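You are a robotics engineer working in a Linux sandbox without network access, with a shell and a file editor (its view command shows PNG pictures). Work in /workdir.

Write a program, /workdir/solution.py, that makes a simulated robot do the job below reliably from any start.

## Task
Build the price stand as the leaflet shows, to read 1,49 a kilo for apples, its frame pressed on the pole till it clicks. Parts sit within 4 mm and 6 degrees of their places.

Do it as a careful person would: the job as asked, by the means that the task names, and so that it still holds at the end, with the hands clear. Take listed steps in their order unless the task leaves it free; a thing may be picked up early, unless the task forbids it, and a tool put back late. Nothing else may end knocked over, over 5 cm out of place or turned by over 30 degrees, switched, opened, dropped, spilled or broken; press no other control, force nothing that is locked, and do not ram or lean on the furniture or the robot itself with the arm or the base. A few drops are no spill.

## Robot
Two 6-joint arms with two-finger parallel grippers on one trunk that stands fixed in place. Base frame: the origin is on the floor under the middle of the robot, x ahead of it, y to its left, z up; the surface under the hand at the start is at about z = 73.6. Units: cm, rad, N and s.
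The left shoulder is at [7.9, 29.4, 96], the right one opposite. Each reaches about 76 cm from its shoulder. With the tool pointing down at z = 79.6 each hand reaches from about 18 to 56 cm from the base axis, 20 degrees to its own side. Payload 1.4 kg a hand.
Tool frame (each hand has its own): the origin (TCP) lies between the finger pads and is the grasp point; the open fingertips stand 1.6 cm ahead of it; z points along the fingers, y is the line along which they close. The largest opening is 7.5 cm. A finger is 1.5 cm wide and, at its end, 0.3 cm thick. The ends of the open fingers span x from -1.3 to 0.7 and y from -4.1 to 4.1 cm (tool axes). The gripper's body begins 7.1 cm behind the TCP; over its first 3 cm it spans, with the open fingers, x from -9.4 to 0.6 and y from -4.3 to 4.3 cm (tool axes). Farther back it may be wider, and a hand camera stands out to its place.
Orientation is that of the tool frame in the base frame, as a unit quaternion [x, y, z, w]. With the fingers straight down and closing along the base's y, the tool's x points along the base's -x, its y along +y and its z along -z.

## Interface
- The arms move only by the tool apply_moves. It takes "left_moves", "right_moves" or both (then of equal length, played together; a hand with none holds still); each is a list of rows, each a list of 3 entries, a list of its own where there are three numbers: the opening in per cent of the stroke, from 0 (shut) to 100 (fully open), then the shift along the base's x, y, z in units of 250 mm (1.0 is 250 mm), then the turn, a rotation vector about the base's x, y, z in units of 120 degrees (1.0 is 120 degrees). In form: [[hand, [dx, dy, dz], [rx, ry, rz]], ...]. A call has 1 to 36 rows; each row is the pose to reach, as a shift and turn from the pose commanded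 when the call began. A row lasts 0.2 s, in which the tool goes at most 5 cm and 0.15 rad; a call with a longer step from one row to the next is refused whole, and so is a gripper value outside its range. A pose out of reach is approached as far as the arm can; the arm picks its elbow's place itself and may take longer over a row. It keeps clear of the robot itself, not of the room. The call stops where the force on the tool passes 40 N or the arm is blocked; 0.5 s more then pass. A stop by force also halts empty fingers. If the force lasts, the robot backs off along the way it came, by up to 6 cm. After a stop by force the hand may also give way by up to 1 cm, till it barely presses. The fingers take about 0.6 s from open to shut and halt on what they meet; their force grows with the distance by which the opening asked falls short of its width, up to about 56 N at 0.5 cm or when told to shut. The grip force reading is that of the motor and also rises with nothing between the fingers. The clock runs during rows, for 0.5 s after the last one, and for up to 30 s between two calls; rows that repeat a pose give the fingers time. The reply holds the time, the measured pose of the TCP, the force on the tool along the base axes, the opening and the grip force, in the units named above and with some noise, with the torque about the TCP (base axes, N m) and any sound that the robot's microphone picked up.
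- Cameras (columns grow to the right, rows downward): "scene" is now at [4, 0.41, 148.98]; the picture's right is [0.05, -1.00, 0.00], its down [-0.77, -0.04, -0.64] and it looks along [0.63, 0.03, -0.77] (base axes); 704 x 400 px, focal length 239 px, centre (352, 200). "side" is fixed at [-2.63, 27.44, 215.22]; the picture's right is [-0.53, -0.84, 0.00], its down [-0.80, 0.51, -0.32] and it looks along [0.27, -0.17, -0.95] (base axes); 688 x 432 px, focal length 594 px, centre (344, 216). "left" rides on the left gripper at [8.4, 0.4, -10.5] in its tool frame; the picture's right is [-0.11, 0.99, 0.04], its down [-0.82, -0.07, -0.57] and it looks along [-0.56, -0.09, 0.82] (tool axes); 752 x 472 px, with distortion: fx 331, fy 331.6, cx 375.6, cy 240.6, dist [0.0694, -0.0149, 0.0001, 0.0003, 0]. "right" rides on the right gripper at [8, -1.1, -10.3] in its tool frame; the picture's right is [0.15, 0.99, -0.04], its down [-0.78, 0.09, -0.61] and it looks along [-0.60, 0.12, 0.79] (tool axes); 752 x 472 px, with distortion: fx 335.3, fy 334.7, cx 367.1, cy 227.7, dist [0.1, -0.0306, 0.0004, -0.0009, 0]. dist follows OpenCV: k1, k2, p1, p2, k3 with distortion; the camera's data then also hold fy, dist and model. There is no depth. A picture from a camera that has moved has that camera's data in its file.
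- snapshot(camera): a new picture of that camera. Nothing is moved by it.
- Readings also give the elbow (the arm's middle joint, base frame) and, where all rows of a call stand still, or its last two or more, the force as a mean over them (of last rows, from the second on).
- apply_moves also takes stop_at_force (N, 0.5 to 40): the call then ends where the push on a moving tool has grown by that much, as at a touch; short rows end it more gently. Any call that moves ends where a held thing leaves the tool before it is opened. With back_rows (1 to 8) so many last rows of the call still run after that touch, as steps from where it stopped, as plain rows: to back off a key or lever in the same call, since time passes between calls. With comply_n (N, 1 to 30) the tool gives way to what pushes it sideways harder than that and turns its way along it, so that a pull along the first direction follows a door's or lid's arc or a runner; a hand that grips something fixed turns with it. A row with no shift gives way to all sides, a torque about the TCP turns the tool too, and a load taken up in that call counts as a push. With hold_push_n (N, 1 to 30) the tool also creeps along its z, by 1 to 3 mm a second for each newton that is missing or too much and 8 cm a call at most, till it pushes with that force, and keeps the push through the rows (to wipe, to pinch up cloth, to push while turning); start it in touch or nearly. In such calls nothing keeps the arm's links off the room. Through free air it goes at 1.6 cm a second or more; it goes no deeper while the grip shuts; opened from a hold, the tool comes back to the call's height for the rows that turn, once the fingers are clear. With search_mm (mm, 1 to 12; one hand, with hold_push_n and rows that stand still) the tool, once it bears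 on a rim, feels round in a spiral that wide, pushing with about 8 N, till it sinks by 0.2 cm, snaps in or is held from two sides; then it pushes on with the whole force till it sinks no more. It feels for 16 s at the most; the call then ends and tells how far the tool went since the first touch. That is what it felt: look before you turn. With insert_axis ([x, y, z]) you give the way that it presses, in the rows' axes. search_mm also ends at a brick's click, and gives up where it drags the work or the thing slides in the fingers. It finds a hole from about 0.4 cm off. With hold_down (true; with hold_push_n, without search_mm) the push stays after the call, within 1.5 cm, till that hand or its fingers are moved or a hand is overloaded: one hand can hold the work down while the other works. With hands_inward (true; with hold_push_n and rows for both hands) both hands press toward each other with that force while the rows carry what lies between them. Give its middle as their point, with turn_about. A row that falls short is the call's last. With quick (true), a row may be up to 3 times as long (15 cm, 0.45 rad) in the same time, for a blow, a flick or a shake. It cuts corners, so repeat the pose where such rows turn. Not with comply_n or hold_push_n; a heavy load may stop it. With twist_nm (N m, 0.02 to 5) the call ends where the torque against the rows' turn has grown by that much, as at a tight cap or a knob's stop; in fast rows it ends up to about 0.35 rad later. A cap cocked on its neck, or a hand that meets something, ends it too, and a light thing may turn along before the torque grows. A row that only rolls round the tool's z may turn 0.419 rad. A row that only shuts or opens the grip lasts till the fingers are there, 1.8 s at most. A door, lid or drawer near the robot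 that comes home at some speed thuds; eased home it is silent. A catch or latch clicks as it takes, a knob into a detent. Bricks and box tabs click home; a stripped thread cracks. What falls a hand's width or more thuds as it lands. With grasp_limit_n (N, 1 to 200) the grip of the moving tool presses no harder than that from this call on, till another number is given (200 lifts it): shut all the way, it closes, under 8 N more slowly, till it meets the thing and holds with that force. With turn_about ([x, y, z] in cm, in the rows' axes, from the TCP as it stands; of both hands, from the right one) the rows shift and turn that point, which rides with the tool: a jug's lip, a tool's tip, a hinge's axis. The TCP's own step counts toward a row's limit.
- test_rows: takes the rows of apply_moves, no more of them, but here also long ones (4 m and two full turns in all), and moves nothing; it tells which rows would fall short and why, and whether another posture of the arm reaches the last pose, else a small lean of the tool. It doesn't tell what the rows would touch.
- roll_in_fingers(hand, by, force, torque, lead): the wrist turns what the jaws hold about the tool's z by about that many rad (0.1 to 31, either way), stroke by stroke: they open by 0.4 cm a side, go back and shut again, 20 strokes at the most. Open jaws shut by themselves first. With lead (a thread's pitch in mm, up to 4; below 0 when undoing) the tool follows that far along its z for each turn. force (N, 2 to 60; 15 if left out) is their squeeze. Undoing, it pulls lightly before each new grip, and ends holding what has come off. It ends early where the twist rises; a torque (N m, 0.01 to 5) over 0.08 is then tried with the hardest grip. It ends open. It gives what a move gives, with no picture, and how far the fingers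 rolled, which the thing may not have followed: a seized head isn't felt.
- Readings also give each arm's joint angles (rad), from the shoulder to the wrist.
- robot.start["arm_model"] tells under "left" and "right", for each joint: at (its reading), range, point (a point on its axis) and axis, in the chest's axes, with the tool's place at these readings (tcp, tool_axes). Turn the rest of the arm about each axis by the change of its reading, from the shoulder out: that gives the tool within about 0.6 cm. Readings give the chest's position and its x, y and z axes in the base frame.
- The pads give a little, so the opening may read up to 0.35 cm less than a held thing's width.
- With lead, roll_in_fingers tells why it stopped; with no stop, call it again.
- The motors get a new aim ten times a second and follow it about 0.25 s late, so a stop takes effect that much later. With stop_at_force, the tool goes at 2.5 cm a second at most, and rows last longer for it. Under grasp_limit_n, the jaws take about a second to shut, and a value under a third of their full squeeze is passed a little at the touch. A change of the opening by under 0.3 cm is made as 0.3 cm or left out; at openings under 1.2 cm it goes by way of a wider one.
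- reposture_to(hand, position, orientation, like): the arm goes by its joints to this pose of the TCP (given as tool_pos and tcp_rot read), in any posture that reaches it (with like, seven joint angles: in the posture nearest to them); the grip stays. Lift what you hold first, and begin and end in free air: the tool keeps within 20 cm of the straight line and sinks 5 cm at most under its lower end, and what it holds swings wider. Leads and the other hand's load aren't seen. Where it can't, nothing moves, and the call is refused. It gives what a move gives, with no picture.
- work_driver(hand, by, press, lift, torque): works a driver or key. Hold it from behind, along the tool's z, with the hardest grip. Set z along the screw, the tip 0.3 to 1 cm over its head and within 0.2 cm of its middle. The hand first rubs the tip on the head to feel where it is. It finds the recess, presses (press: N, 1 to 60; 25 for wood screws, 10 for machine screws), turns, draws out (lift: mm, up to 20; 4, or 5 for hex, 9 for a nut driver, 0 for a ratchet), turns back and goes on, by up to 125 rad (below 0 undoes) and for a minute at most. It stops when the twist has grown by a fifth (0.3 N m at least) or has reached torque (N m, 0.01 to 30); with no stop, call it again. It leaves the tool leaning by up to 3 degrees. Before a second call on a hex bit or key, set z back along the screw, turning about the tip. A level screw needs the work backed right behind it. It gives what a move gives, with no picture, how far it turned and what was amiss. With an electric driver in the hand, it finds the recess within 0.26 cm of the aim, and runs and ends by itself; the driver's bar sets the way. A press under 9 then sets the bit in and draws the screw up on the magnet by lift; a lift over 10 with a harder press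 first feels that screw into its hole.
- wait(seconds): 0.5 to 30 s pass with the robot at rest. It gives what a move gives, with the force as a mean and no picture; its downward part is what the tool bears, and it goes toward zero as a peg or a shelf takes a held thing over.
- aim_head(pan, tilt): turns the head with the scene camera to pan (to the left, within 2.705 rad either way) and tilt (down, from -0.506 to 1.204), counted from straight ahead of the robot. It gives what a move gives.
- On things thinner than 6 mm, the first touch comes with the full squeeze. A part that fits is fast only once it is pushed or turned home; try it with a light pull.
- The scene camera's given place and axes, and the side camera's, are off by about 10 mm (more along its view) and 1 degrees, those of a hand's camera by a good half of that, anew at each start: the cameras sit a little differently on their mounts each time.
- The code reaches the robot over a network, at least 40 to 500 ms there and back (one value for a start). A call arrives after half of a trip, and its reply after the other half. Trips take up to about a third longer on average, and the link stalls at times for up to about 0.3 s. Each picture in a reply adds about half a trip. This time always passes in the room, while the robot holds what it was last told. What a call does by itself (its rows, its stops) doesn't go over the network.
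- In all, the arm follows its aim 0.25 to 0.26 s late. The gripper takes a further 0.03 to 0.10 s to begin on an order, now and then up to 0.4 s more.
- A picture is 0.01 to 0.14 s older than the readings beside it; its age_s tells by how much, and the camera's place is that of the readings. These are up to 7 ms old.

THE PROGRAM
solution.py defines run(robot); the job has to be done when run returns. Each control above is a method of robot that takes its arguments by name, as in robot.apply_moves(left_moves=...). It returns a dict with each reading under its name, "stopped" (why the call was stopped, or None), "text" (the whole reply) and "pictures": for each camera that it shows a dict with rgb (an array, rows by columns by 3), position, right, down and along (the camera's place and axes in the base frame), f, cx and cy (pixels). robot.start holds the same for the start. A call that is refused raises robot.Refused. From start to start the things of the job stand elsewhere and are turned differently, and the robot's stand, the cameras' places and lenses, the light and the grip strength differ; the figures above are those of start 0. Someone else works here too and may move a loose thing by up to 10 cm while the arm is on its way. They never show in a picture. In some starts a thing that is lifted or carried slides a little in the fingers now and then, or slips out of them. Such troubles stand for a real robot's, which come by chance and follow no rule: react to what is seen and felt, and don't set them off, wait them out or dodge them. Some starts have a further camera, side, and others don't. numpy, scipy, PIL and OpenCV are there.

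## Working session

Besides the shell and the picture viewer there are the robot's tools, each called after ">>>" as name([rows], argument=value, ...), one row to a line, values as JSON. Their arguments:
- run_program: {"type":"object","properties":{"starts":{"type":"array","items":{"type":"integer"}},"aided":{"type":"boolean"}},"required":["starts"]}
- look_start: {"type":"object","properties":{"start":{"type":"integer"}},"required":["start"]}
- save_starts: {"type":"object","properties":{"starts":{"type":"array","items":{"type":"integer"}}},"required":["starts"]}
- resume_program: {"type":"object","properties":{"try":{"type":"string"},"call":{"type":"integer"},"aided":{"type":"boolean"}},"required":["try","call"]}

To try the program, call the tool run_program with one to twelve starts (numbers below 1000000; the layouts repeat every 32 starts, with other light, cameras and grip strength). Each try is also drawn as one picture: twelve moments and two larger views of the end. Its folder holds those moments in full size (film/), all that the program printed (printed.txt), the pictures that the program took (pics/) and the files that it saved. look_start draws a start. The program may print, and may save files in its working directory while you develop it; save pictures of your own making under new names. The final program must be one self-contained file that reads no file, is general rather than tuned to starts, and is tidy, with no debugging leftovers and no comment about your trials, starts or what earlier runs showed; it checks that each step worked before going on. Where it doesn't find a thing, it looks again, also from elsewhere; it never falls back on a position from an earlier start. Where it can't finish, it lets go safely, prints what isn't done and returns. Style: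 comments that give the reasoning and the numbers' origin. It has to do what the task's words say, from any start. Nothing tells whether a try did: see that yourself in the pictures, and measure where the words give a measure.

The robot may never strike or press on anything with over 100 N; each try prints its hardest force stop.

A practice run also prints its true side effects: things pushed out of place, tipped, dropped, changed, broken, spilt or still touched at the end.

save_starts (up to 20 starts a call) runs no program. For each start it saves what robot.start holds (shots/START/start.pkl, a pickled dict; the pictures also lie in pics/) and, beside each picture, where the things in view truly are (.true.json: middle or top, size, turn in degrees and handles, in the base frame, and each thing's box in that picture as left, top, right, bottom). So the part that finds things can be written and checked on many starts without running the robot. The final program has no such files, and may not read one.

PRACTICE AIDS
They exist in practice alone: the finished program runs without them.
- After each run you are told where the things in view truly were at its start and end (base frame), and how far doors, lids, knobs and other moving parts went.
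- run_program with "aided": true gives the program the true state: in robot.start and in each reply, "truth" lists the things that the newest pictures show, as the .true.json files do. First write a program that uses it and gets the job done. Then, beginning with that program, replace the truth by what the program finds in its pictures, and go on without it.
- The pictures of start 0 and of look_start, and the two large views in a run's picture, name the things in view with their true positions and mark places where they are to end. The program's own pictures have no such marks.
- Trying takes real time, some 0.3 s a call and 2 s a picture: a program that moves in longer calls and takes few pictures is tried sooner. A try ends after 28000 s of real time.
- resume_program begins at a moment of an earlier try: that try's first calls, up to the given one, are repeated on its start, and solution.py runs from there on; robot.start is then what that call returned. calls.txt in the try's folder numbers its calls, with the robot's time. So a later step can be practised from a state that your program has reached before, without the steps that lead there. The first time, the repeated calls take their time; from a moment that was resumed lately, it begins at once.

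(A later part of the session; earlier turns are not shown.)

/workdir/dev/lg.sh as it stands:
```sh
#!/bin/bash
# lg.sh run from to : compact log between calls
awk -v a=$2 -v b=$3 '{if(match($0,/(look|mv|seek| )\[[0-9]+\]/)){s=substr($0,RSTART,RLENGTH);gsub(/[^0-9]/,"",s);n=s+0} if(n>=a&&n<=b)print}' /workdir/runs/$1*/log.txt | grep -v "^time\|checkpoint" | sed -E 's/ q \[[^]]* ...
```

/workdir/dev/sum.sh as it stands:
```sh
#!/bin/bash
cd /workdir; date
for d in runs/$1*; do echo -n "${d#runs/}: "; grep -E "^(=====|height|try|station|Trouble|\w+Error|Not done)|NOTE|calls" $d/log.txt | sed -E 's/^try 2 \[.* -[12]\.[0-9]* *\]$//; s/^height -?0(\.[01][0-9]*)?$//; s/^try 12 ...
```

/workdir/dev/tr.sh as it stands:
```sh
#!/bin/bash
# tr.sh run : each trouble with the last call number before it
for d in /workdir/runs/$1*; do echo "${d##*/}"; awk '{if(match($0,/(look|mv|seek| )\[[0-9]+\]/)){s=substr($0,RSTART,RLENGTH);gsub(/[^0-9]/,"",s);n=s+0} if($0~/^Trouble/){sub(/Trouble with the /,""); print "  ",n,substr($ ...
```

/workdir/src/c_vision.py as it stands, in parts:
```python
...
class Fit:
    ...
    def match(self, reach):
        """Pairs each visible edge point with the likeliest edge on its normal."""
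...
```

>>> run_program(starts=[331,332,336,344,326,347,350,339,330,335,341,320])

```text
start 331: the program ran to its end; ended at 944 s after 348 calls; force stops 0; side effects: none; picture: runs/043_start331/film.png
truly, at the start (base frame, cm): price stand foot middle [51.1, 1.1, 75.6], turned 175.0 degrees; square pole middle [45.7, 14.6, 79.2], turned -81.0 degrees; figure one tile middle [40.0, -31.7, 77.9], turned -78.0 degrees; figure four tile middle [47.6, -30.1, 77.9], turned -78.0 degrees; figure nine tile middle [44.7, -16.5, 77.9], turned -78.0 degrees; kilo tile middle [38.1, -16.8, 77.9], turned -72.0 degrees; apple card middle [49.9, 28.4, 81.1], turned -89.0 degrees; price frame middle [73.9, 31.8, 75.2], turned 93.0 degrees; figure seven tile middle [38.6, -24.9, 77.9], turned -78.0 degrees; figure six tile middle [46.2, -23.3, 77.9], turned -78.0 degrees; tile rack middle [42.5, -24.0, 75.5], turned -78.0 degrees; parts board middle [45.6, 25.5, 75.7], turned -89.0 degrees; leaflet middle [73.4, -9.3, 87.4], turned -88.0 degrees
truly, at the end (base frame, cm): price stand foot middle [30.1, 7.0, 75.6], turned 47.0 degrees; square pole middle [30.2, 7.0, 79.0], turned -42.0 degrees; figure one tile middle [24.9, 11.1, 87.1], turned -42.0 degrees; figure four tile middle [28.2, 8.1, 87.1], turned -42.0 degrees; figure nine tile middle [31.5, 5.2, 87.1], turned -42.0 degrees; kilo tile middle [34.7, 2.2, 87.1], turned -42.0 degrees; apple card middle [30.4, 7.3, 90.4], turned -42.0 degrees; price frame middle [30.2, 7.0, 85.2], turned -42.0 degrees; figure seven tile middle [38.7, -24.9, 77.9], turned -77.0 degrees; parts board middle [45.6, 25.5, 75.7], turned -89.0 degrees

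start 332: the program ran to its end; ended at 873 s after 340 calls; force stops 0; side effects: none; picture: runs/043_start332/film.png
truly, at the start (base frame, cm): price stand foot middle [45.6, -2.8, 75.2], turned -3.0 degrees; square pole middle [51.3, 16.9, 78.9], turned -84.0 degrees; figure one tile middle [52.9, -36.3, 77.5], turned -79.0 degrees; figure four tile middle [60.9, -34.7, 77.5], turned -79.0 degrees; figure nine tile middle [50.1, -21.9, 77.5], turned -79.0 degrees; kilo tile middle [58.4, -20.3, 77.5], turned -79.0 degrees; apple card middle [56.1, 31.4, 80.9], turned -91.0 degrees; price frame middle [65.5, 22.9, 74.7], turned 92.0 degrees; parts board middle [51.5, 28.4, 75.3], turned -91.0 degrees; figure seven tile middle [51.5, -29.1, 77.5], turned -79.0 degrees; tile rack middle [55.6, -28.3, 75.0], turned -79.0 degrees
truly, at the end (base frame, cm): price stand foot middle [35.9, -4.1, 75.2], turned 66.0 degrees; square pole middle [35.9, -4.2, 78.7], turned -114.0 degrees; figure one tile middle [29.3, -1.8, 87.3], turned -24.0 degrees; figure four tile middle [33.5, -3.7, 87.3], turned -24.0 degrees; figure nine tile middle [37.8, -5.6, 87.3], turned -24.0 degrees; kilo tile middle [42.1, -7.5, 87.3], turned -24.0 degrees; apple card middle [36.0, -3.8, 90.7], turned -24.0 degrees; price frame middle [35.9, -4.2, 85.3], turned -24.0 degrees; figure seven tile middle [51.0, -29.4, 77.5], turned -78.0 degrees; parts board middle [51.2, 28.4, 75.3], turned -90.0 degrees

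start 336: the program ran to its end; ended at 280 s after 94 calls; force stops 0; side effects: none; picture: runs/043_start336/film.png
truly, at the start (base frame, cm): price stand foot middle [44.6, 1.5, 75.5], turned -135.0 degrees; square pole middle [44.4, 16.5, 79.5], turned -99.0 degrees; figure one tile middle [37.8, -29.1, 78.0], turned -127.0 degrees; figure four tile middle [44.5, -34.2, 78.0], turned -127.0 degrees; figure nine tile middle [47.0, -16.5, 78.0], turned -127.0 degrees; kilo tile middle [54.1, -21.9, 78.0], turned -127.0 degrees; apple card middle [50.3, 31.6, 81.7], turned -94.0 degrees; price frame middle [57.7, 24.5, 75.0], turned 87.0 degrees; figure seven tile middle [42.3, -22.8, 78.0], turned -127.0 degrees; parts board middle [45.2, 28.7, 75.6], turned -94.0 degrees; tile rack middle [45.9, -25.4, 75.3], turned -127.0 degrees; figure six tile middle [49.4, -28.1, 78.0], turned -127.0 degrees
truly, at the end (base frame, cm): price stand foot middle [44.6, 1.5, 75.5], turned -135.0 degrees; square pole middle [44.4, 16.5, 79.5], turned -99.0 degrees; figure one tile middle [37.8, -29.1, 78.0], turned -127.0 degrees; figure four tile middle [44.5, -34.2, 78.0], turned -127.0 degrees; figure nine tile middle [47.0, -16.5, 78.0], turned -127.0 degrees; kilo tile middle [54.1, -21.9, 78.0], turned -127.0 degrees; apple card middle [50.3, 31.6, 81.7], turned -94.0 degrees; price frame middle [57.7, 24.5, 75.0], turned 87.0 degrees; parts board middle [45.2, 28.7, 75.6], turned -94.0 degrees; figure six tile middle [49.4, -28.1, 78.0], turned -127.0 degrees; figure seven tile middle [42.3, -22.8, 78.0], turned -127.0 degrees

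start 344: the program ran to its end; ended at 893 s after 316 calls; force stops 0; side effects: none; picture: runs/043_start344/film.png
truly, at the start (base frame, cm): price stand foot middle [49.3, 7.1, 74.8], turned 40.0 degrees; square pole middle [41.5, 25.1, 78.5], turned 80.0 degrees; figure one tile middle [43.4, -22.7, 77.1], turned -88.0 degrees; figure four tile middle [51.1, -22.5, 77.1], turned -88.0 degrees; figure nine tile middle [43.0, -8.4, 77.1], turned -88.0 degrees; kilo tile middle [50.7, -8.2, 77.1], turned -88.0 degrees; apple card middle [48.4, 38.3, 80.5], turned -100.0 degrees; price frame middle [65.9, 20.9, 74.3], turned 92.0 degrees; parts board middle [43.5, 36.2, 74.9], turned -100.0 degrees; figure seven tile middle [43.2, -15.6, 77.1], turned -88.0 degrees; figure six tile middle [50.9, -15.3, 77.1], turned -88.0 degrees; tile rack middle [47.1, -15.5, 74.6], turned -88.0 degrees
truly, at the end (base frame, cm): price stand foot middle [34.6, 9.1, 74.8], turned 115.0 degrees; square pole middle [34.7, 9.1, 78.3], turned -66.0 degrees; figure one tile middle [31.4, 15.1, 86.7], turned -66.0 degrees; figure four tile middle [33.3, 10.9, 86.7], turned -66.0 degrees; figure nine tile middle [35.1, 6.8, 86.7], turned -66.0 degrees; kilo tile middle [37.0, 2.6, 86.7], turned -66.0 degrees; apple card middle [34.8, 9.2, 90.0], turned -66.0 degrees; price frame middle [34.7, 9.1, 84.7], turned -66.0 degrees; parts board middle [43.7, 36.2, 74.9], turned -101.0 degrees

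start 326: the program ran to its end; ended at 231 s after 68 calls; force stops 0; side effects: none; picture: runs/043_start326/film.png
truly, at the start (base frame, cm): price stand foot middle [57.3, 9.1, 74.8], turned 59.0 degrees; square pole middle [53.9, 24.1, 78.7], turned -1.0 degrees; figure one tile middle [34.9, -20.4, 77.2], turned -106.0 degrees; figure four tile middle [42.7, -22.6, 77.2], turned -106.0 degrees; figure nine tile middle [38.7, -5.6, 77.2], turned -106.0 degrees; kilo tile middle [47.2, -8.0, 77.2], turned -106.0 degrees; apple card middle [58.3, 37.1, 80.7], turned -85.0 degrees; price frame middle [42.3, 10.8, 74.2], turned -68.0 degrees; figure seven tile middle [36.7, -13.0, 77.2], turned -106.0 degrees; figure six tile middle [45.1, -15.4, 77.2], turned -106.0 degrees; tile rack middle [40.9, -14.2, 74.6], turned -106.0 degrees; parts board middle [53.8, 33.5, 74.9], turned -85.0 degrees
truly, at the end (base frame, cm): price stand foot middle [57.3, 9.1, 74.8], turned 59.0 degrees; square pole middle [57.3, 9.1, 78.5], turned -31.0 degrees; figure one tile middle [34.9, -20.4, 77.2], turned -106.0 degrees; figure four tile middle [42.7, -22.6, 77.2], turned -106.0 degrees; figure nine tile middle [38.7, -5.6, 77.2], turned -106.0 degrees; kilo tile middle [47.2, -8.0, 77.2], turned -106.0 degrees; apple card middle [58.3, 37.1, 80.7], turned -85.0 degrees; price frame middle [42.3, 10.8, 74.2], turned -68.0 degrees

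start 347: the program ran to its end; ended at 688 s after 219 calls; force stops 0; side effects: none; picture: runs/043_start347/film.png
truly, at the start (base frame, cm): price stand foot middle [57.8, 8.3, 76.2], turned 93.0 degrees; square pole middle [52.2, 20.1, 79.7], turned 105.0 degrees; figure one tile middle [47.0, -27.9, 78.4], turned -85.0 degrees; figure four tile middle [54.3, -27.2, 78.4], turned -85.0 degrees; figure nine tile middle [45.7, -14.3, 78.4], turned -85.0 degrees; kilo tile middle [53.0, -13.6, 78.4], turned -85.0 degrees; apple card middle [53.1, 34.3, 81.6], turned -76.0 degrees; price frame middle [40.2, 40.1, 76.6], turned -22.0 degrees; figure seven tile middle [46.3, -21.1, 78.4], turned -85.0 degrees; parts board middle [49.6, 30.5, 76.3], turned -76.0 degrees; tile rack middle [50.0, -20.8, 76.0], turned -85.0 degrees; figure six tile middle [53.6, -20.4, 78.4], turned -85.0 degrees
truly, at the end (base frame, cm): price stand foot middle [34.9, 1.1, 76.2], turned 26.0 degrees; square pole middle [34.9, 1.1, 79.5], turned 26.0 degrees; figure one tile middle [31.5, 6.9, 87.4], turned -64.0 degrees; figure four tile middle [54.8, -27.1, 78.4], turned -84.0 degrees; figure nine tile middle [45.8, -14.3, 78.4], turned -84.0 degrees; kilo tile middle [53.3, -13.5, 78.4], turned -84.0 degrees; apple card middle [53.1, 34.3, 81.6], turned -76.0 degrees; price frame middle [34.8, 1.2, 85.6], turned -64.0 degrees; parts board middle [49.6, 30.5, 76.3], turned -76.0 degrees

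start 350: the program ran to its end; ended at 840 s after 323 calls; force stops 0; side effects: none; picture: runs/043_start350/film.png
truly, at the start (base frame, cm): price stand foot middle [48.9, 5.4, 76.6], turned -101.0 degrees; square pole middle [57.9, 24.0, 80.4], turned 105.0 degrees; figure one tile middle [45.8, -26.8, 78.9], turned -71.0 degrees; figure four tile middle [53.4, -24.1, 78.9], turned -71.0 degrees; figure nine tile middle [40.9, -12.7, 78.9], turned -71.0 degrees; kilo tile middle [48.8, -9.9, 78.9], turned -71.0 degrees; apple card middle [60.5, 39.3, 82.4], turned -82.0 degrees; price frame middle [46.4, 27.8, 76.7], turned -20.0 degrees; figure seven tile middle [43.4, -19.7, 78.9], turned -71.0 degrees; figure six tile middle [51.2, -17.0, 78.9], turned -71.0 degrees; tile rack middle [47.2, -18.4, 76.3], turned -71.0 degrees
truly, at the end (base frame, cm): price stand foot middle [37.6, 9.9, 76.6], turned -155.0 degrees; square pole middle [37.6, 9.9, 80.2], turned 115.0 degrees; figure one tile middle [34.1, 16.1, 88.9], turned -65.0 degrees; figure four tile middle [36.1, 11.9, 88.9], turned -65.0 degrees; figure nine tile middle [38.1, 7.5, 88.9], turned -65.0 degrees; kilo tile middle [40.2, 3.1, 88.9], turned -65.0 degrees; apple card middle [38.0, 10.1, 92.4], turned -65.0 degrees; price frame middle [37.6, 9.9, 86.8], turned -65.0 degrees; figure seven tile middle [43.4, -19.7, 78.9], turned -71.0 degrees; parts board middle [55.9, 35.6, 76.7], turned -82.0 degrees

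start 339: the program ran to its end; ended at 1023 s after 388 calls; force stops 0; side effects: none; picture: runs/043_start339/film.png
truly, at the start (base frame, cm): price stand foot middle [57.9, -0.6, 75.7], turned 98.0 degrees; square pole middle [57.8, 22.5, 79.1], turned -64.0 degrees; figure one tile middle [40.2, -26.2, 77.8], turned -120.0 degrees; figure four tile middle [46.6, -29.9, 77.8], turned -120.0 degrees; figure nine tile middle [46.8, -14.6, 77.8], turned -119.0 degrees; kilo tile middle [53.3, -18.3, 77.8], turned -120.0 degrees; apple card middle [53.4, 32.9, 80.9], turned -70.0 degrees; price frame middle [38.9, 12.9, 75.2], turned -138.0 degrees; parts board middle [53.6, 28.8, 75.8], turned -61.0 degrees; figure seven tile middle [43.5, -20.4, 77.8], turned -120.0 degrees; figure six tile middle [49.9, -24.1, 77.8], turned -120.0 degrees; tile rack middle [46.6, -22.2, 75.5], turned -120.0 degrees
truly, at the end (base frame, cm): price stand foot middle [30.7, -8.9, 75.7], turned -155.0 degrees; square pole middle [30.7, -8.9, 78.9], turned -154.0 degrees; figure one tile middle [27.6, -3.4, 86.7], turned -64.0 degrees; figure four tile middle [29.4, -7.2, 86.7], turned -64.0 degrees; figure nine tile middle [31.2, -11.0, 86.7], turned -64.0 degrees; kilo tile middle [33.1, -14.9, 86.7], turned -64.0 degrees; apple card middle [31.0, -8.9, 89.8], turned -64.0 degrees; price frame middle [30.7, -8.9, 84.8], turned -64.0 degrees

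start 330: the program ran to its end; ended at 1010 s after 413 calls; force stops 0; side effects: none; picture: runs/043_start330/film.png
truly, at the start (base frame, cm): price stand foot middle [58.2, 8.3, 76.2], turned 134.0 degrees; square pole middle [47.2, 24.1, 80.1], turned -110.0 degrees; figure one tile middle [43.9, -26.1, 78.6], turned -79.0 degrees; figure four tile middle [51.8, -24.6, 78.6], turned -79.0 degrees; figure nine tile middle [41.1, -11.5, 78.6], turned -79.0 degrees; kilo tile middle [49.3, -9.9, 78.6], turned -79.0 degrees; apple card middle [55.3, 37.4, 82.1], turned -104.0 degrees; price frame middle [34.9, 24.9, 75.7], turned -108.0 degrees; figure seven tile middle [42.5, -18.8, 78.6], turned -79.0 degrees; figure six tile middle [50.7, -17.2, 78.6], turned -79.0 degrees; tile rack middle [46.5, -18.0, 76.0], turned -79.0 degrees; parts board middle [50.0, 35.5, 76.3], turned -104.0 degrees; leaflet middle [78.6, 21.4, 87.8], turned -85.0 degrees
truly, at the end (base frame, cm): price stand foot middle [34.1, 2.2, 76.2], turned 114.0 degrees; square pole middle [34.1, 2.2, 79.9], turned -156.0 degrees; figure one tile middle [30.7, 8.4, 88.6], turned -66.0 degrees; figure four tile middle [32.6, 4.2, 88.6], turned -66.0 degrees; figure nine tile middle [34.5, -0.2, 88.6], turned -66.0 degrees; kilo tile middle [36.4, -4.6, 88.6], turned -66.0 degrees; apple card middle [23.2, 41.6, 74.8], turned -89.0 degrees; price frame middle [34.1, 2.2, 86.5], turned -66.0 degrees; parts board middle [50.0, 35.5, 76.3], turned -104.0 degrees

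start 335: the program ran to its end; ended at 545 s after 197 calls; force stops 0; side effects: none; picture: runs/043_start335/film.png
truly, at the start (base frame, cm): price stand foot middle [35.7, 9.7, 76.0], turned -6.0 degrees; square pole middle [45.5, 22.0, 79.6], turned 160.0 degrees; figure one tile middle [51.9, -15.6, 78.2], turned 68.0 degrees; figure four tile middle [46.6, -28.6, 78.2], turned -112.0 degrees; figure nine tile middle [44.9, -12.8, 78.2], turned -112.0 degrees; kilo tile middle [39.7, -25.8, 78.2], turned 68.0 degrees; apple card middle [55.8, 32.2, 81.4], turned -118.0 degrees; price frame middle [40.8, 34.8, 76.1], turned -19.0 degrees; figure seven tile middle [42.3, -19.3, 78.2], turned -112.0 degrees; tile rack middle [45.8, -20.7, 75.8], turned -112.0 degrees; figure six tile middle [49.2, -22.1, 78.2], turned -112.0 degrees; parts board middle [50.6, 31.7, 76.1], turned -118.0 degrees
truly, at the end (base frame, cm): price stand foot middle [29.9, -4.0, 76.0], turned -134.0 degrees; square pole middle [29.9, -4.0, 79.4], turned 136.0 degrees; figure one tile middle [52.1, -15.8, 78.2], turned 67.0 degrees; figure four tile middle [46.9, -28.7, 78.2], turned -112.0 degrees; figure nine tile middle [44.8, -12.8, 78.2], turned -112.0 degrees; kilo tile middle [39.7, -25.8, 78.2], turned 68.0 degrees; apple card middle [55.8, 32.2, 81.4], turned -118.0 degrees; price frame middle [29.9, -4.0, 85.6], turned -44.0 degrees; parts board middle [50.6, 31.7, 76.1], turned -118.0 degrees

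start 341: the program ran to its end; ended at 776 s after 320 calls; force stops 0; side effects: none; picture: runs/043_start341/film.png
truly, at the start (base frame, cm): price stand foot middle [38.3, -8.1, 76.1], turned -3.0 degrees; square pole middle [57.7, 3.0, 79.8], turned 89.0 degrees; figure one tile middle [43.2, -32.5, 78.4], turned -137.0 degrees; figure four tile middle [48.7, -38.4, 78.4], turned -137.0 degrees; figure nine tile middle [53.9, -22.5, 78.4], turned -137.0 degrees; kilo tile middle [59.4, -28.5, 78.4], turned -137.0 degrees; apple card middle [63.9, 16.9, 81.8], turned -97.0 degrees; price frame middle [49.3, 27.5, 76.1], turned 32.0 degrees; figure seven tile middle [48.5, -27.5, 78.4], turned -137.0 degrees; tile rack middle [51.4, -30.6, 75.8], turned -137.0 degrees; figure six tile middle [54.1, -33.5, 78.4], turned -137.0 degrees; parts board middle [59.0, 14.4, 76.2], turned -97.0 degrees
truly, at the end (base frame, cm): price stand foot middle [32.1, -1.9, 76.1], turned 114.0 degrees; square pole middle [32.0, -1.9, 79.6], turned 25.0 degrees; figure one tile middle [28.6, 4.2, 88.1], turned -65.0 degrees; figure four tile middle [30.6, 0.0, 88.1], turned -65.0 degrees; figure nine tile middle [32.5, -4.2, 88.1], turned -65.0 degrees; kilo tile middle [34.5, -8.5, 88.1], turned -65.0 degrees; apple card middle [32.3, -1.9, 91.5], turned -65.0 degrees; price frame middle [32.0, -1.9, 86.1], turned -65.0 degrees; figure seven tile middle [48.5, -27.5, 78.4], turned -137.0 degrees; figure six tile middle [54.0, -33.4, 78.4], turned -137.0 degrees; tile rack middle [51.3, -30.5, 75.8], turned -137.0 degrees

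start 320: the program ran to its end; ended at 708 s after 274 calls; force stops 0; side effects: none; picture: runs/043_start320/film.png
truly, at the start (base frame, cm): price stand foot middle [42.3, 10.0, 75.1], turned -28.0 degrees; square pole middle [40.8, 26.0, 78.7], turned -90.0 degrees; figure one tile middle [43.0, -27.5, 77.4], turned -76.0 degrees; figure four tile middle [50.2, -25.8, 77.4], turned -76.0 degrees; figure nine tile middle [39.7, -14.1, 77.4], turned -76.0 degrees; kilo tile middle [48.1, -11.6, 77.4], turned -85.0 degrees; apple card middle [44.3, 40.0, 80.6], turned -87.0 degrees; price frame middle [35.9, 45.5, 75.6], turned -48.0 degrees; parts board middle [40.2, 36.9, 75.2], turned -87.0 degrees; figure seven tile middle [41.3, -20.8, 77.4], turned -76.0 degrees; tile rack middle [45.0, -19.9, 74.9], turned -76.0 degrees; figure six tile middle [48.6, -19.0, 77.4], turned -76.0 degrees; leaflet middle [66.5, 15.3, 86.9], turned -84.0 degrees
truly, at the end (base frame, cm): price stand foot middle [29.7, 3.7, 75.1], turned 155.0 degrees; square pole middle [29.7, 3.7, 78.5], turned -116.0 degrees; figure one tile middle [23.5, 6.1, 86.6], turned -26.0 degrees; figure four tile middle [27.5, 4.2, 86.6], turned -26.0 degrees; figure nine tile middle [31.4, 2.3, 86.6], turned -26.0 degrees; kilo tile middle [35.5, 0.4, 86.6], turned -26.0 degrees; apple card middle [29.8, 4.1, 89.8], turned -26.0 degrees; price frame middle [29.7, 3.7, 84.7], turned -26.0 degrees; parts board middle [40.2, 36.9, 75.2], turned -87.0 degrees; figure seven tile middle [41.5, -20.8, 77.4], turned -76.0 degrees
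```

```bash
cd /workdir && dev/sum.sh 043
```

```text
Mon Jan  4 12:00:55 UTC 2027
043_start320: |su |fo |po |fr try 17 |on |fo |ni height -0.29 |ki |ca height -0.21 |ch time 977 calls 274 
043_start326: |su |fo |po |fr ! no hand can reach the frame |fr ! no hand can reach the frame |fr ! no hand can reach the frame |fr ! no hand can reach the frame |fr ! no hand can reach the frame Not done: frame, tile one, tile four, tile nine, tile kilo, card, check time 339 calls 68 
043_start330: |su |fo |po try 2 [ 0.04 0.03 -0.75] |fr try 2 [-0.67 0.33 0.04] try 2 [-0.06 0.02 -0.73] try 2 [-0.59 0.16 0.02] try 2 [-0.05 0.08 -0.62] ! the frame doesn't go in |fr try 2 [ 0.03 0.06 -0.94] |on |fo |ni |ki |ca ! the left hand can't reach that far |ca ! no hand can reach the card |ca ! the card can't change hands |ca ! the card can't change hands |ca ! the card can't change hands Not done: card, check time 1355 calls 413 
043_start331: |su |fo |po |fr |on |fo ! the right hand can't reach that far |fo |ni ! no hand can reach the tile nine |ni ! the right hand can't reach that far |ni |ki height -0.25 |ca height -0.24 |ch time 1226 calls 348 
043_start332: |su |fo |po |fr |on height -0.2 |fo ! the right arm didn't get where it was sent |fo height -0.26 |ni height -0.25 |ki ! the right arm didn't get where it was sent |ki |ca |ch time 1064 calls 340 
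043_start335: |su |fo |po |fr |on ! the tile one can't be seen where expected |on ! the tile one can't be seen where expected |on ! the tile one can't be found |on ! the tile one can't be found |on ! the tile one can't be found Not done: tile one, tile four, tile nine, tile kilo, card, check time 689 calls 197 
043_start336: |su ! the tile nine can't be told from the others |su ! the tile nine can't be told from the others |su ! the tile nine can't be told from the others |su ! the tile nine can't be told from the others |su ! the rack can't be found Not done: survey, foot, pole, frame, tile one, tile four, tile nine, tile kilo, card, check time 408 calls 94 
043_start339: |su |fo |po try 2 [-0.34 0.71 -0.09] try 2 [-0.33 0.6 0.05] try 2 [ 0.05 0.07 -0.61] try 2 [-0.4 0.64 0.02] ! the pole doesn't go in |po ! no hand can reach the pole |po ! no hand can reach the pole |po |fr ! the left hand can't reach that far |fr try 17 |on |fo |ni |ki |ca height -0.27 |ch height -0.26 time 1334 calls 388 
043_start341: |su |fo |po |fr |on |fo |ni |ki |ca height -0.33 |ch time 996 calls 320 
043_start344: |su |fo |po |fr try 2 [-0.04 0.12 -0.63] try 2 [ 0.13 0.18 -0.93] |on |fo height -0.24 |ni |ki |ca |ch height -0.23 time 1185 calls 316 
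043_start347: |su |fo |po |fr |on |fo ! the right hand can't reach that far |fo ! the right hand can't reach that far |fo ! the right hand can't reach that far |fo ! the right hand can't reach that far |fo ! the right hand can't reach that far Not done: tile four, tile nine, tile kilo, card, check time 789 calls 219 
043_start350: |su |fo |po |fr |on |fo |ni |ki |ca ! no free way for the right arm |ca |ch time 1061 calls 323 
```

```bash
cd /workdir && dev/tr.sh 043 | grep -v "^043_start\(320\|341\|344\)"; dev/lg.sh 043_start347 135 170 200; cat dev/why.py dev/ks2.py
```

```text
043_start326
   45 frame: no hand can reach the frame
   52 frame: no hand can reach the frame
   57 frame: no hand can reach the frame
   62 frame: no hand can reach the frame
   67 frame: no hand can reach the frame
043_start330
   171 frame: the frame doesn't go in
   387 card: the left hand can't reach that far
   394 card: no hand can reach the card
   398 card: the card can't change hands
   401 card: the card can't change hands
   404 card: the card can't change hands
043_start331
   217 tile four: the right hand can't reach that far
   244 tile nine: no hand can reach the tile nine
   269 tile nine: the right hand can't reach that far
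043_start332
   158 tile four: the right arm didn't get where it was sent
   250 tile kilo: the right arm didn't get where it was sent
043_start335
   131 tile one: the tile one can't be seen where expected
   157 tile one: the tile one can't be seen where expected
   170 tile one: the tile one can't be found
   183 tile one: the tile one can't be found
   196 tile one: the tile one can't be found
043_start336
   23 survey: the tile nine can't be told from the others
   45 survey: the tile nine can't be told from the others
   67 survey: the tile nine can't be told from the others
   89 survey: the tile nine can't be told from the others
   94 survey: the rack can't be found
043_start339
   101 pole: the pole doesn't go in
   110 pole: no hand can reach the pole
   118 pole: no hand can reach the pole
   192 frame: the left hand can't reach that far
043_start347
   150 tile four: the right hand can't reach that far
   167 tile four: the right hand can't reach that far
   184 tile four: the right hand can't reach that far
   201 tile four: the right hand can't reach that far
   218 tile four: the right hand can't reach that far
043_start350
   264 card: no free way for the right arm
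 mv[135] r trace 5.0 miss [0.2 -0.0 0.0] F [0.3, 0.3, -1.4]
 look[137] r+l S[0.7] foot:0.95/0.8 pole:0.00/0.6 frame:0.85/0.7 one:0.98/0.8 dr[-0.0 -0.1 -0.0 0.1 -0.1 -0.1] dl[0. -0.0 -0.0 0.0 -0.0 -0.0] d_tile one[-0.1 0.0 -0.0 0.1 -0.8 -0.4]
height 0.06
===== tile four
 mv[138] l travel 38.5 miss [0.1 -0.1 -0.1] F [0.3, -0.2, -2.1]
 mv[140] r travel 39.7 miss [0.1 -0.0 0.2] F [-4.5, 0.0, 0.0]
 look[141] r S[0.7] rack:0.7 nine:0.0 seven:0.7 kilo:0.7 six:0.7 four:0.7 dr[0.1 0.1 0.2 0.4 -0.1 0.0] d_tile four[0.0 0.2 0.0 -1.4 0.2 -0.7]
 mv[143] r travel 1.9 miss [0.1 0.0 0.2] F [-6.4, 2.2, -1.1]
 look[144] r S[0.6] rack:0.6 nine:0.0 seven:0.6 kilo:0.0 six:0.2 four:0.6 dr[-0.2 0.2 0.5 -0.0 0.5 0.4] d_tile four[-0.0 -0.0 -0.0 0.6 0.1 0.0]
 mv[146] r travel 0.5 miss [0.1 -0.0 -0.0] F [6.5, -0.2, -0.1]
 look[147] r S[0.6] rack:0.6 nine:0.0 seven:0.6 kilo:0.8 six:0.9 four:0.9 dr[0.0 0.1 0.0 0.1 -0.0 -0.1] d_tile four[-0.0 0.0 -0. 0.5 -0.0 -0.2]
 mv[149] r travel 0.7 miss [0.0 0.1 0.0] F [-5.8, 0.8, -1.0]
 look[150] r S[0.6] rack:0.6 nine:0.0 seven:0.7 kilo:0.0 six:0.1 four:0.7 dr[-0.0 0.0 0.3 -0.2 0.4 0.2] d_tile four[0.0 -0.0 0. -0.0 0.0 0.1]
Trouble with the tile four: the right hand can't reach that far
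===== tile four
 mv[151] r travel 40.7 miss [0.2 -0.2 0.0] F [2.5, -2.2, 2.8]
 cand foot [35.3 0.5 74.2] yaw -155 up 1.0 col 0.8 edge 0.70
 cand foot [35.2 0.5 74.2] yaw -155 up 1.0 col 0.8 edge 0.70
 cand foot [35.3 0.5 74.2] yaw -155 up 1.0 col 0.8 edge 0.70
 cand foot [35.3 0.4 74.2] yaw -156 up 1.0 col 0.7 edge 0.45
 cand foot [35.3 0.4 74.2] yaw -155 up 1.0 col 0.8 edge 0.70
 cand foot [35.3 0.5 74.2] yaw -155 up 1.0 col 0.8 edge 0.69
 cand foot [35.3 0.5 74.2] yaw -155 up 1.0 col 0.8 edge 0.70
 seek[153] foot scene True 1.9s table
 cand board [50.6 30.0 74.2] yaw -77 up 1.0 col 0.9 edge 0.73
 cand board [50.6 30.0 74.2] yaw -77 up 1.0 col 0.9 edge 0.73
 cand board [50.6 30.0 74.2] yaw -77 up 1.0 col 0.9 edge 0.73
 cand board [50.6 30.0 74.2] yaw -77 up 1.0 col 0.9 edge 0.73
 cand board [50.6 30.0 74.2] yaw -77 up 1.0 col 0.9 edge 0.73
 cand board [50.6 30.0 74.2] yaw -77 up 1.0 col 0.9 edge 0.73
 cand board [50.6 30.0 74.2] yaw -77 up 1.0 col 0.9 edge 0.73
 seek[153] board scene True 2.1s table
 cand rack [50.1 -21.6 74.2] yaw -85 up 1.0 col 0.8 edge 0.61
 cand rack [50.1 -21.6 74.2] yaw -85 up 1.0 col 0.8 edge 0.60
 cand rack [49.7 -21.6 74.2] yaw -84 up 1.0 col 0.7 edge 0.47
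 cand rack [53.2 -18.7 74.2] yaw -7 up 1.0 col 0.4 edge 0.15
 cand rack [50.2 -21.7 74.2] yaw -85 up 1.0 col 0.8 edge 0.62
 cand rack [50.2 -21.7 74.2] yaw -85 up 1.0 col 0.8 edge 0.62
 cand rack [50.1 -21.7 74.2] yaw -85 up 1.0 col 0.8 edge 0.61
 seek[153] rack scene True 3.8s table
 cand tile four [54.6 -28.2 75.2] yaw -79 up 1.0 col 0.7 edge 0.76
 cand tile four [54.4 -28.1 75.2] yaw -155 up 1.0 col 0.6 edge 0.32
 cand tile four [54.7 -28.3 75.2] yaw -91 up 1.0 col 0.6 edge 0.69
 cand tile four [53.9 -29.5 74.4] yaw -99 up -0.0 col 0.7 edge 0.74
 cand tile four [59.4 -30.4 74.4] yaw -99 up -0.0 col 0.7 edge 0.74
 cand tile four [53.3 -28.4 75.4] yaw -110 up -0.0 col 0.6 edge 0.56
 cand tile four [59.4 -30.1 74.3] yaw -102 up 0.4 col 0.7 edge 0.61
 cand tile four [58.4 -30.2 75.3] yaw -112 up 0.4 col 0.6 edge 0.69
 cand tile four [56.4 -28.9 75.7] yaw -146 up 0.3 col 0.3 edge 0.46
 cand tile four [57.9 -30.1 76.3] yaw -122 up 0.0 col 0.7 edge 0.64
 cand tile four [58.0 -29.9 76.4] yaw -106 up 0.1 col 0.7 edge 0.72
 cand tile four [58.5 -31.1 75.0] yaw -148 up 0.0 col 0.6 edge 0.42
 cand tile four [54.2 -26.2 77.1] yaw 15 up 0.0 col 0.6 edge 0.60
 cand tile four [56.4 -31.1 77.3] yaw -136 up 0.0 col 0.6 edge 0.60
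 cand tile four [55.1 -27.0 75.7] yaw 31 up -0.0 col 0.7 edge 0.63
 cand tile four [54.6 -28.1 75.2] yaw -82 up 1.0 col 0.7 edge 0.76
 seek[153] tile four scene True 0.8s rack
 mv[154] r travel 39.7 miss [-0.3 -0.0 -0.0] F [-4.9, 0.7, 0.0]
 look[155] r S[0.6] foot:0.0 board:0.0 rack:0.6 dr[0. -0.0 0.0 -0.1 0.0 0.3]
 cand tile four [54.9 -28.1 75.1] yaw -85 up 1.0 col 0.9 edge 0.82
 cand tile four [54.3 -28.0 75.2] yaw -114 up 1.0 col 0.7 edge 0.38
 cand tile four [54.9 -28.1 75.1] yaw -82 up 1.0 col 0.9 edge 0.76
 cand tile four [52.5 -27.9 75.5] yaw -86 up 0.0 col 0.7 edge 0.42
 cand tile four [58.3 -27.5 75.4] yaw -86 up -0.0 col 0.7 edge 0.39
 cand tile four [56.8 -25.7 74.4] yaw 6 up -0.0 col 0.7 edge 0.62
 cand tile four [58.6 -27.3 74.8] yaw -81 up 0.5 col 0.9 edge 0.66
 cand tile four [58.9 -28.7 74.2] yaw -97 up 0.4 col 0.8 edge 0.38
 cand tile four [58.9 -28.4 74.4] yaw -79 up 0.4 col 0.7 edge 0.28
 cand tile four [56.8 -30.4 76.4] yaw -161 up -0.0 col 0.7 edge 0.28
 cand tile four [54.9 -30.2 75.5] yaw -32 up 0.0 col 0.7 edge 0.17
 cand tile four [56.1 -30.3 76.6] yaw 179 up -0.0 col 0.7 edge 0.50
 cand tile four [54.7 -24.8 77.3] yaw 115 up -0.0 col 0.7 edge 0.35
 cand tile four [55.2 -31.2 74.9] yaw 124 up -0.0 col 0.4 edge 0.75
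 cand tile four [55.0 -31.6 77.3] yaw 70 up -0.0 col 0.7 edge 0.33
 cand tile four [54.8 -28.1 75.1] yaw -84 up 1.0 col 0.9 edge 0.81
 seek[155] tile four right True 2.4s rack
 figure tile four right four
 mv[157] r travel 1.6 miss [0.1 -0.1 -0.0] F [-3.6, 0.0, -0.2]
 look[158] r S[0.7] rack:0.7 nine:0.0 seven:0.6 kilo:0.8 six:0.6 four:0.7 dr[0.0 0.0 0.0 -0.2 -0.0 0.0] d_tile four[-0.0 -0.1 -0. -0.9 -0.0 -0.1]
 mv[160] r travel 0.7 miss [0.2 0.1 0.0] F [-4.5, 0.7, 0.1]
 look[161] r S[0.6] rack:0.6 nine:0.0 seven:0.8 kilo:0.0 six:0.1 four:0.6 dr[-0.0 0.0 0.2 -0.1 0.3 0.2] d_tile four[-0.0 -0.0 0. 0.0 0. -0.2]
 mv[163] r travel 0.5 miss [-0.1 -0.1 0.0] F [4.7, -0.4, 0.2]
 look[164] r S[0.6] rack:0.6 nine:0.0 seven:0.6 kilo:0.7 six:0.8 four:0.8 dr[0. -0.0 -0.1 0.0 0.0 -0.0] d_tile four[-0.0 -0.0 -0. -0.5 0.0 -0.4]
 mv[166] r travel 0.7 miss [-0.0 0.1 -0.0] F [-6.3, 1.7, 0.0]
 look[167] r S[0.6] rack:0.6 nine:0.0 seven:0.7 kilo:0.0 six:0.1 four:0.7 dr[-0.0 0.0 0.2 0.0 0.3 0.3] d_tile four[0.0 -0.0 0. 0.0 0.0 0.4]
Trouble with the tile four: the right hand can't reach that far
===== tile four
 mv[168] r travel 40.8 miss [0.0 -0.1 0.0] F [2.1, -2.4, 2.9]
 cand foot [35.2 0.5 74.2] yaw -155 up 1.0 col 0.7 edge 0.69
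 cand foot [35.3 0.5 74.2] yaw -155 up 1.0 col 0.7 edge 0.69
 cand foot [34.3 0.5 74.2] yaw -109 up 1.0 col 0.7 edge 0.19
 cand foot [35.3 0.5 74.2] yaw -155 up 1.0 col 0.7 edge 0.69
 cand foot [35.3 0.4 74.2] yaw -155 up 1.0 col 0.7 edge 0.69
 cand foot [35.5 0.4 74.2] yaw -160 up 1.0 col 0.7 edge 0.50
 cand foot [35.3 0.4 74.2] yaw -155 up 1.0 col 0.7 edge 0.69
 seek[170] foot scene True 1.1s table
 cand board [50.6 30.0 74.2] yaw -77 up 1.0 col 0.9 edge 0.74
 cand board [50.6 30.0 74.2] yaw -77 up 1.0 col 0.9 edge 0.73
 cand board [50.6 30.0 74.2] yaw -77 up 1.0 col 0.9 edge 0.73
 cand board [50.6 30.0 74.2] yaw -77 up 1.0 col 0.9 edge 0.74
 cand board [50.7 30.0 74.2] yaw -77 up 1.0 col 0.9 edge 0.74
 cand board [50.6 30.0 74.2] yaw -77 up 1.0 col 0.9 edge 0.74
 cand board [50.6 30.0 74.2] yaw -77 up 1.0 col 0.9 edge 0.74
 seek[170] board scene True 1.5s table
 cand rack [50.1 -21.6 74.2] yaw -85 up 1.0 col 0.8 edge 0.60
 cand rack [50.1 -21.6 74.2] yaw -85 up 1.0 col 0.8 edge 0.60
 cand rack [50.2 -21.7 74.2] yaw -85 up 1.0 col 0.8 edge 0.61
 cand rack [53.2 -18.7 74.2] yaw -6 up 1.0 col 0.4 edge 0.16
 cand rack [50.9 -21.7 74.2] yaw -88 up 1.0 col 0.6 edge 0.35
 cand rack [49.5 -14.7 74.2] yaw -85 up 1.0 col 0.5 edge 0.41
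 cand rack [50.1 -21.7 74.2] yaw -85 up 1.0 col 0.8 edge 0.60
 seek[170] rack scene True 3.5s table
 cand tile four [54.6 -28.2 75.2] yaw -79 up 1.0 col 0.7 edge 0.75
 cand tile four [54.4 -28.1 75.2] yaw -153 up 1.0 col 0.6 edge 0.30
 cand tile four [54.7 -28.2 75.2] yaw -83 up 1.0 col 0.7 edge 0.72
 cand tile four [53.2 -29.3 75.3] yaw -95 up 0.0 col 0.6 edge 0.65
 cand tile four [58.8 -29.8 75.3] yaw -96 up 0.0 col 0.6 edge 0.56
 cand tile four [53.3 -28.4 75.4] yaw -110 up -0.0 col 0.6 edge 0.56
 cand tile four [59.3 -30.3 74.3] yaw -104 up 0.4 col 0.7 edge 0.70
 cand tile four [58.5 -30.2 75.3] yaw -112 up 0.4 col 0.6 edge 0.70
 cand tile four [58.0 -30.4 75.4] yaw -119 up 0.4 col 0.7 edge 0.62
 cand tile four [58.1 -29.8 76.4] yaw -103 up 0.0 col 0.6 edge 0.66
 cand tile four [58.6 -30.8 75.1] yaw -140 up 0.0 col 0.6 edge 0.51
 cand tile four [57.8 -30.2 76.2] yaw -134 up -0.0 col 0.7 edge 0.50
 cand tile four [54.2 -26.1 77.1] yaw 4 up 0.0 col 0.6 edge 0.61
 cand tile four [56.5 -31.0 77.3] yaw -170 up -0.0 col 0.6 edge 0.62
 cand tile four [54.3 -26.5 76.7] yaw -0 up 0.0 col 0.6 edge 0.66
 cand tile four [54.6 -28.2 75.2] yaw -83 up 1.0 col 0.7 edge 0.73
 seek[170] tile four scene True 0.9s rack
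# why.py run name : why no hand can reach
exec(open('dev/replay.py').read())
run,name=sys.argv[1],sys.argv[2]
d=glob.glob(f'runs/{run}*')[0]
g=load(Job,Nobody(),d+'/state_'+(sys.argv[3] if len(sys.argv)>3 else 'end')+'.pkl');w=g.world
for a in g.arms: a.q=PARKED[a.side].copy()
print(w.poses[name],w.rests[name],'table',w.table,'ground',w.ground(w.middle(name)),w.middle(name))
G=Grasps(w,kind_of(name));goals=w.poses[JOINTS[name].parent]@g.seats(name)
for g.daring in (0,1):
  for a in g.arms:
    pk=g.pick_costs(a,name,G);pt=g.put_costs(a,name,G.tool,G.width,goals).min(0)
    print(g.daring,a.side,'picks',np.isfinite(pk).sum(),'puts',np.isfinite(pt).sum(),'both',np.isfinite(pk+pt).sum())
    tools=w.poses[name]@G.lean@G.tool;S=[];R=[]
    for way in (tools,tools@G.back(3),tools@G.back(),shift(0,0,3)@tools):
        q,sl=a.joints(way);S.append(sl);R.append(g.room(a,q,G.opening,alone=True))
    S,R=np.array(S),np.array(R);m=np.minimum(S.min(0),3*R.min(0))
    if g.daring:
      for i in np.argsort(-m)[:3]: print('   ',G.tool[i][:3,3],'z',tools[i][:3,2],'x',tools[i][:3,0],'slack',S[:,i],'room',R[:,i])
  o=g.options(name,G,goals);print('options',len(o),[(round(c,1),a.side,i,t is not None) for c,a,i,t in o[:5]])
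# ks2.py height run:from-to[:filter] ... : sheet of the debug drawings
import sys,glob,cv2,numpy as np
exec(open('/workdir/dev/bundle.py').read())
h=int(sys.argv[1]);ims=[]
for a in sys.argv[2:]:
    run,rg,*flt=a.split(':');r,s=run.split('/');d=f'/workdir/runs/{r}_start{s}';lo,hi=map(int,(rg.split('-')*2)[:2])
    for f in sorted(glob.glob(f'{d}/k*.jpg')):
        b=f.split('/')[-1][1:-4]
        if lo<=int(b[:3])<=hi and (not flt or (b[3]=='s')==(flt[0]=='s')):
            im=cv2.imread(f)[...,::-1];k=min(h/im.shape[0],1.5*h/im.shape[1],1.5);im=cv2.resize(im,None,fx=k,fy=k,interpolation=cv2.INTER_AREA).copy()
            cv2.putText(im,s+':'+b,(2,14),0,.5,(255,0,255),2);ims.append(im)
sheet(ims,'/workdir/pics/m.png',1800)
```

```bash
cd /workdir && sed -i 's/grep -v "^time\\|checkpoint"/grep -v "^time\\|checkpoint\\|${NOC:- cand }"/' dev/lg.sh && python3 - <<'EOF'
import glob,re,collections,numpy as np
D=collections.defaultdict(list)
for f in sorted(glob.glob('/workdir/runs/03[6-9]*/log.txt')+glob.glob('/workdir/runs/04*/log.txt')):
    for l in open(f):
        if l.startswith('====='): k=l.split()[1]
        m=re.match(r'try \d \[(.*)\]',l)
        if m: D[k].append([*map(float,m[1].split()),f.split('/')[3][1:].replace('_start','/')])
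for k,v in D.items():
    z=np.array([r[2] for r in v]);print(k,len(v),np.percentile(z,[0,25,50,75]).round(2))
    print('   ',' '.join(f'{r[3]}({r[0]},{r[1]},{r[2]})' for r in v if r[2]>{'tile':-1.2,'card':-1.8}.get(k,-.9)))
EOF
dev/lg.sh 043_start335 126 160 210; grep -E "figure|seek.*tile" runs/043_start336/log.txt | head -24 | tr '\n' ';'; python3 dev/ks2.py 300 043/335:128-131 043/336:10-13
```

```text
pole 53 [-1.88 -1.32 -1.27 -1.13]
    38/128(0.14,0.38,-0.0) 39/131(0.33,0.21,-0.2) 39/131(0.51,-0.99,-0.03) 40/182(-0.3,0.49,0.02) 43/330(0.04,0.03,-0.75) 43/339(-0.34,0.71,-0.09) 43/339(-0.33,0.6,0.05) 43/339(0.05,0.07,-0.61) 43/339(-0.4,0.64,0.02)
frame 49 [-1.51 -1.33 -1.19 -0.97]
    40/179(0.18,1.1,0.03) 40/179(0.35,0.72,0.01) 40/179(0.14,0.37,-0.02) 41/222(-0.23,0.45,0.02) 41/223(0.08,0.19,0.0) 43/330(-0.67,0.33,0.04) 43/330(-0.06,0.02,-0.73) 43/330(-0.59,0.16,0.02) 43/330(-0.05,0.08,-0.62) 43/344(-0.04,0.12,-0.63)
tile 143 [-2.14 -1.65 -1.47 -1.35]
    38/128(0.03,0.02,-0.78) 38/128(-0.01,0.01,-0.81) 39/130(0.0,0.04,-1.09) 39/131(0.01,0.37,0.92) 39/132(-0.51,0.49,0.7) 39/132(-0.88,0.49,0.74) 39/132(-0.1,0.88,-1.08) 39/132(-0.99,0.51,0.75) 39/132(0.02,-0.06,-0.56) 39/132(-0.01,-0.02,-0.92) 39/134(0.1,-0.12,-0.96) 39/134(-0.02,0.04,-1.01) 39/135(-0.06,0.01,-1.19) 39/136(0.36,0.46,0.72) 39/136(0.36,0.41,0.65) 39/136(0.38,0.42,0.66) 39/138(0.08,0.02,-1.19) 39/142(-0.03,0.05,-1.19) 39/142(0.14,0.03,-1.05) 40/181(0.05,-0.03,-1.05) 41/218(0.07,-0.01,-1.12) 41/222(-0.55,0.04,-0.09)
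card 39 [-2.98 -2.58 -2.17 -1.78]
    39/133(-0.1,-0.27,-1.07) 39/135(-0.16,-0.35,-1.03) 39/135(-0.33,-0.38,1.04) 39/135(-0.28,-0.4,1.16) 39/141(-0.42,-0.46,0.44) 39/141(0.35,-0.63,0.71) 39/141(-0.27,0.43,-0.59) 39/142(-0.28,-0.77,-1.62) 40/179(-0.26,-0.03,-1.14) 40/182(-0.25,0.02,-1.42)
 mv[126] r trace 4.0 miss [-0.2 -0.1 -0.3] F [-0.7, -0.4, -0.8]
 look[127] r S[0.43, 0.4] one:0.4 rack:0.6 nine:0.7 seven:0.8 kilo:0.0 six:0.5 four:0.0 dr[0. 0. 0. 0. 0. 0.] d_tile one[0. 0. 0. 0. 0. 0.]
 mv[128] r trace 3.7 miss [-0.1 -0.0 0.0] F [-0.2, 0.0, 1.1]
 mv[129] r grip 0.0 miss [0. 0.0 -0.0] F [-1.9, -0.8, 0.2]
 mv[130] r grip 0.0 miss [-0. -0. -0.] F [-1.6, -1.1, -0.3]
 mv[131] r trace 5.0 miss [-0.2 0.0 -0.2] F [0.2, 0.2, -1.2]
Trouble with the tile one: the tile one can't be seen where expected
===== tile one
 mv[132] r travel 46.8 miss [-0.0 0.1 -0.0] F [1.6, -1.4, 0.3]
 seek[134] foot scene True 1.2s table
 seek[134] board scene True 1.0s table
 seek[134] rack scene True 1.4s table
 seek[134] tile one scene True 0.7s rack
 mv[135] r travel 47.7 miss [-0.4 -0.1 0.1] F [-6.7, -2.0, -1.5]
 look[136] r S[0.7] foot:0.0 board:0.0 rack:0.7 dr[0.1 -0.0 0.1 -0.1 0.7 -0.1]
 seek[136] tile one right True 1.2s rack
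 figure tile one right back
 mv[137] r travel 5.9 miss [-0.2 0.1 -0.2] F [0.2, 1.4, 0.7]
 look[138] r S[0.6] foot:0.9 board:0.0 rack:0.6 dr[-0.0 -0.2 0.2 0.0 0.1 -0.1]
 seek[138] tile one right True 0.8s rack
 figure tile one right None
 mv[139] r travel 3.4 miss [0.2 0.0 0.1] F [4.1, -0.3, 0.1]
 look[140] r S[0.7] foot:0.9 board:0.0 rack:0.6 dr[0.0 0.0 -0.1 -0.2 -0.0 0.5]
 seek[140] tile one right True 1.3s rack
 figure tile one right None
 mv[141] r travel 5.3 miss [-0.0 -0.0 -0.2] F [-4.5, 1.7, 0.0]
 look[142] r S[0.7] foot:0.8 board:0.0 rack:0.7 dr[0.0 -0.1 0.2 0.1 0.0 -0.2]
 seek[142] tile one right True 0.9s rack
 figure tile one right one
 mv[144] r travel 6.4 miss [0.8 0.1 0.1] F [-0.6, -1.0, -1.3]
 look[145] r S[0.7] rack:0.6 nine:0.6 seven:0.8 kilo:0.0 one:0.9 six:0.3 four:0.0 dr[0. 0.1 0.0 0.0 0.2 0.1] d_tile one[0.0 -0.1 -0. -0.4 0.1 -0.0]
 mv[146] r trace 3.3 miss [0.0 0.0 -0.0] F [1.2, -0.5, 1.8]
 look[147] r S[0.7] rack:0.7 nine:0.7 seven:0.8 kilo:0.0 one:0.8 six:0.3 four:0.0 dr[0.0 0.0 0.1 -0.0 0.1 -0.0] d_tile one[0.0 -0.0 -0. -0.2 0.0 0.0]
 mv[148] r trace 3.3 miss [0.1 -0.1 0.0] F [0.8, 0.3, 1.3]
 look[149] r S[0.7] rack:0.6 nine:0.8 seven:0.8 kilo:0.0 one:0.7 six:0.5 four:0.0 dr[-0.0 0.0 -0.0 0.3 0.1 -0.0] d_tile one[0.0 -0.0 -0. -0.3 -0.0 -0.1]
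 mv[150] r settle 0.2 miss [-0.0 0.1 -0.1] F [-1.8, -0.8, 0.9]
 mv[151] r grip 0.0 miss [-0.0 -0.0 0.0] F [-1.8, -0.5, 1.6]
 mv[152] r trace 4.0 miss [-0.2 -0.0 -0.1] F [0.3, -0.6, -2.6]
 look[153] r S[0.38, 0.3] one:0.3 rack:0.7 nine:0.7 seven:0.8 kilo:0.0 six:0.6 four:0.0 dr[0. 0. 0. 0. 0. 0.] d_tile one[0. 0. 0. 0. 0. 0.]
 mv[154] r trace 3.9 miss [-0.2 0.0 1.8] F [-0.1, -0.5, 11.2]
 mv[155] r grip 0.0 miss [0.0 -0.0 -0.0] F [-3.9, -0.2, 2.4]
 mv[156] r grip 0.0 miss [0.0 -0.0 0.] F [-2.0, -0.9, -1.0]
 mv[157] r trace 5.0 miss [-0.1 -0.1 -0.0] F [-0.8, 0.3, -2.1]
Trouble with the tile one: the tile one can't be seen where expected
===== tile one
 mv[158] r travel 45.9 miss [-0.1 0.0 -0.0] F [2.0, -1.4, 2.4]
 seek[160] foot scene True 0.7s table
 seek[160] board scene True 0.7s table
 seek[160] rack scene True 2.2s table
 seek[160] tile one scene True 1.9s rack
 seek[10] tile 1 right True 2.5s rack; seek[10] tile 2 right True 2.1s rack; seek[10] tile 3 right True 2.5s rack; seek[10] tile 4 right True 3.8s rack; seek[10] tile 5 right True 4.2s rack; seek[10] tile 6 right True 3.2s rack; figure card left apples; figure tile 1 right None; figure tile 2 right seven; figure tile 3 right None; figure tile 4 right kilo; figure tile 5 right six; figure tile 6 right four; seek[13] tile 3 right True 2.5s rack; figure tile 1 right None; figure tile 3 right one; seek[15] tile 1 right True 2.6s rack; figure tile 1 right None; seek[17] tile 1 right True 1.5s rack; figure tile 1 right None; seek[19] tile 1 right True 3.2s rack; figure tile 1 right None; seek[21] tile 1 right True 2.2s rack; figure tile 1 right None;
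```

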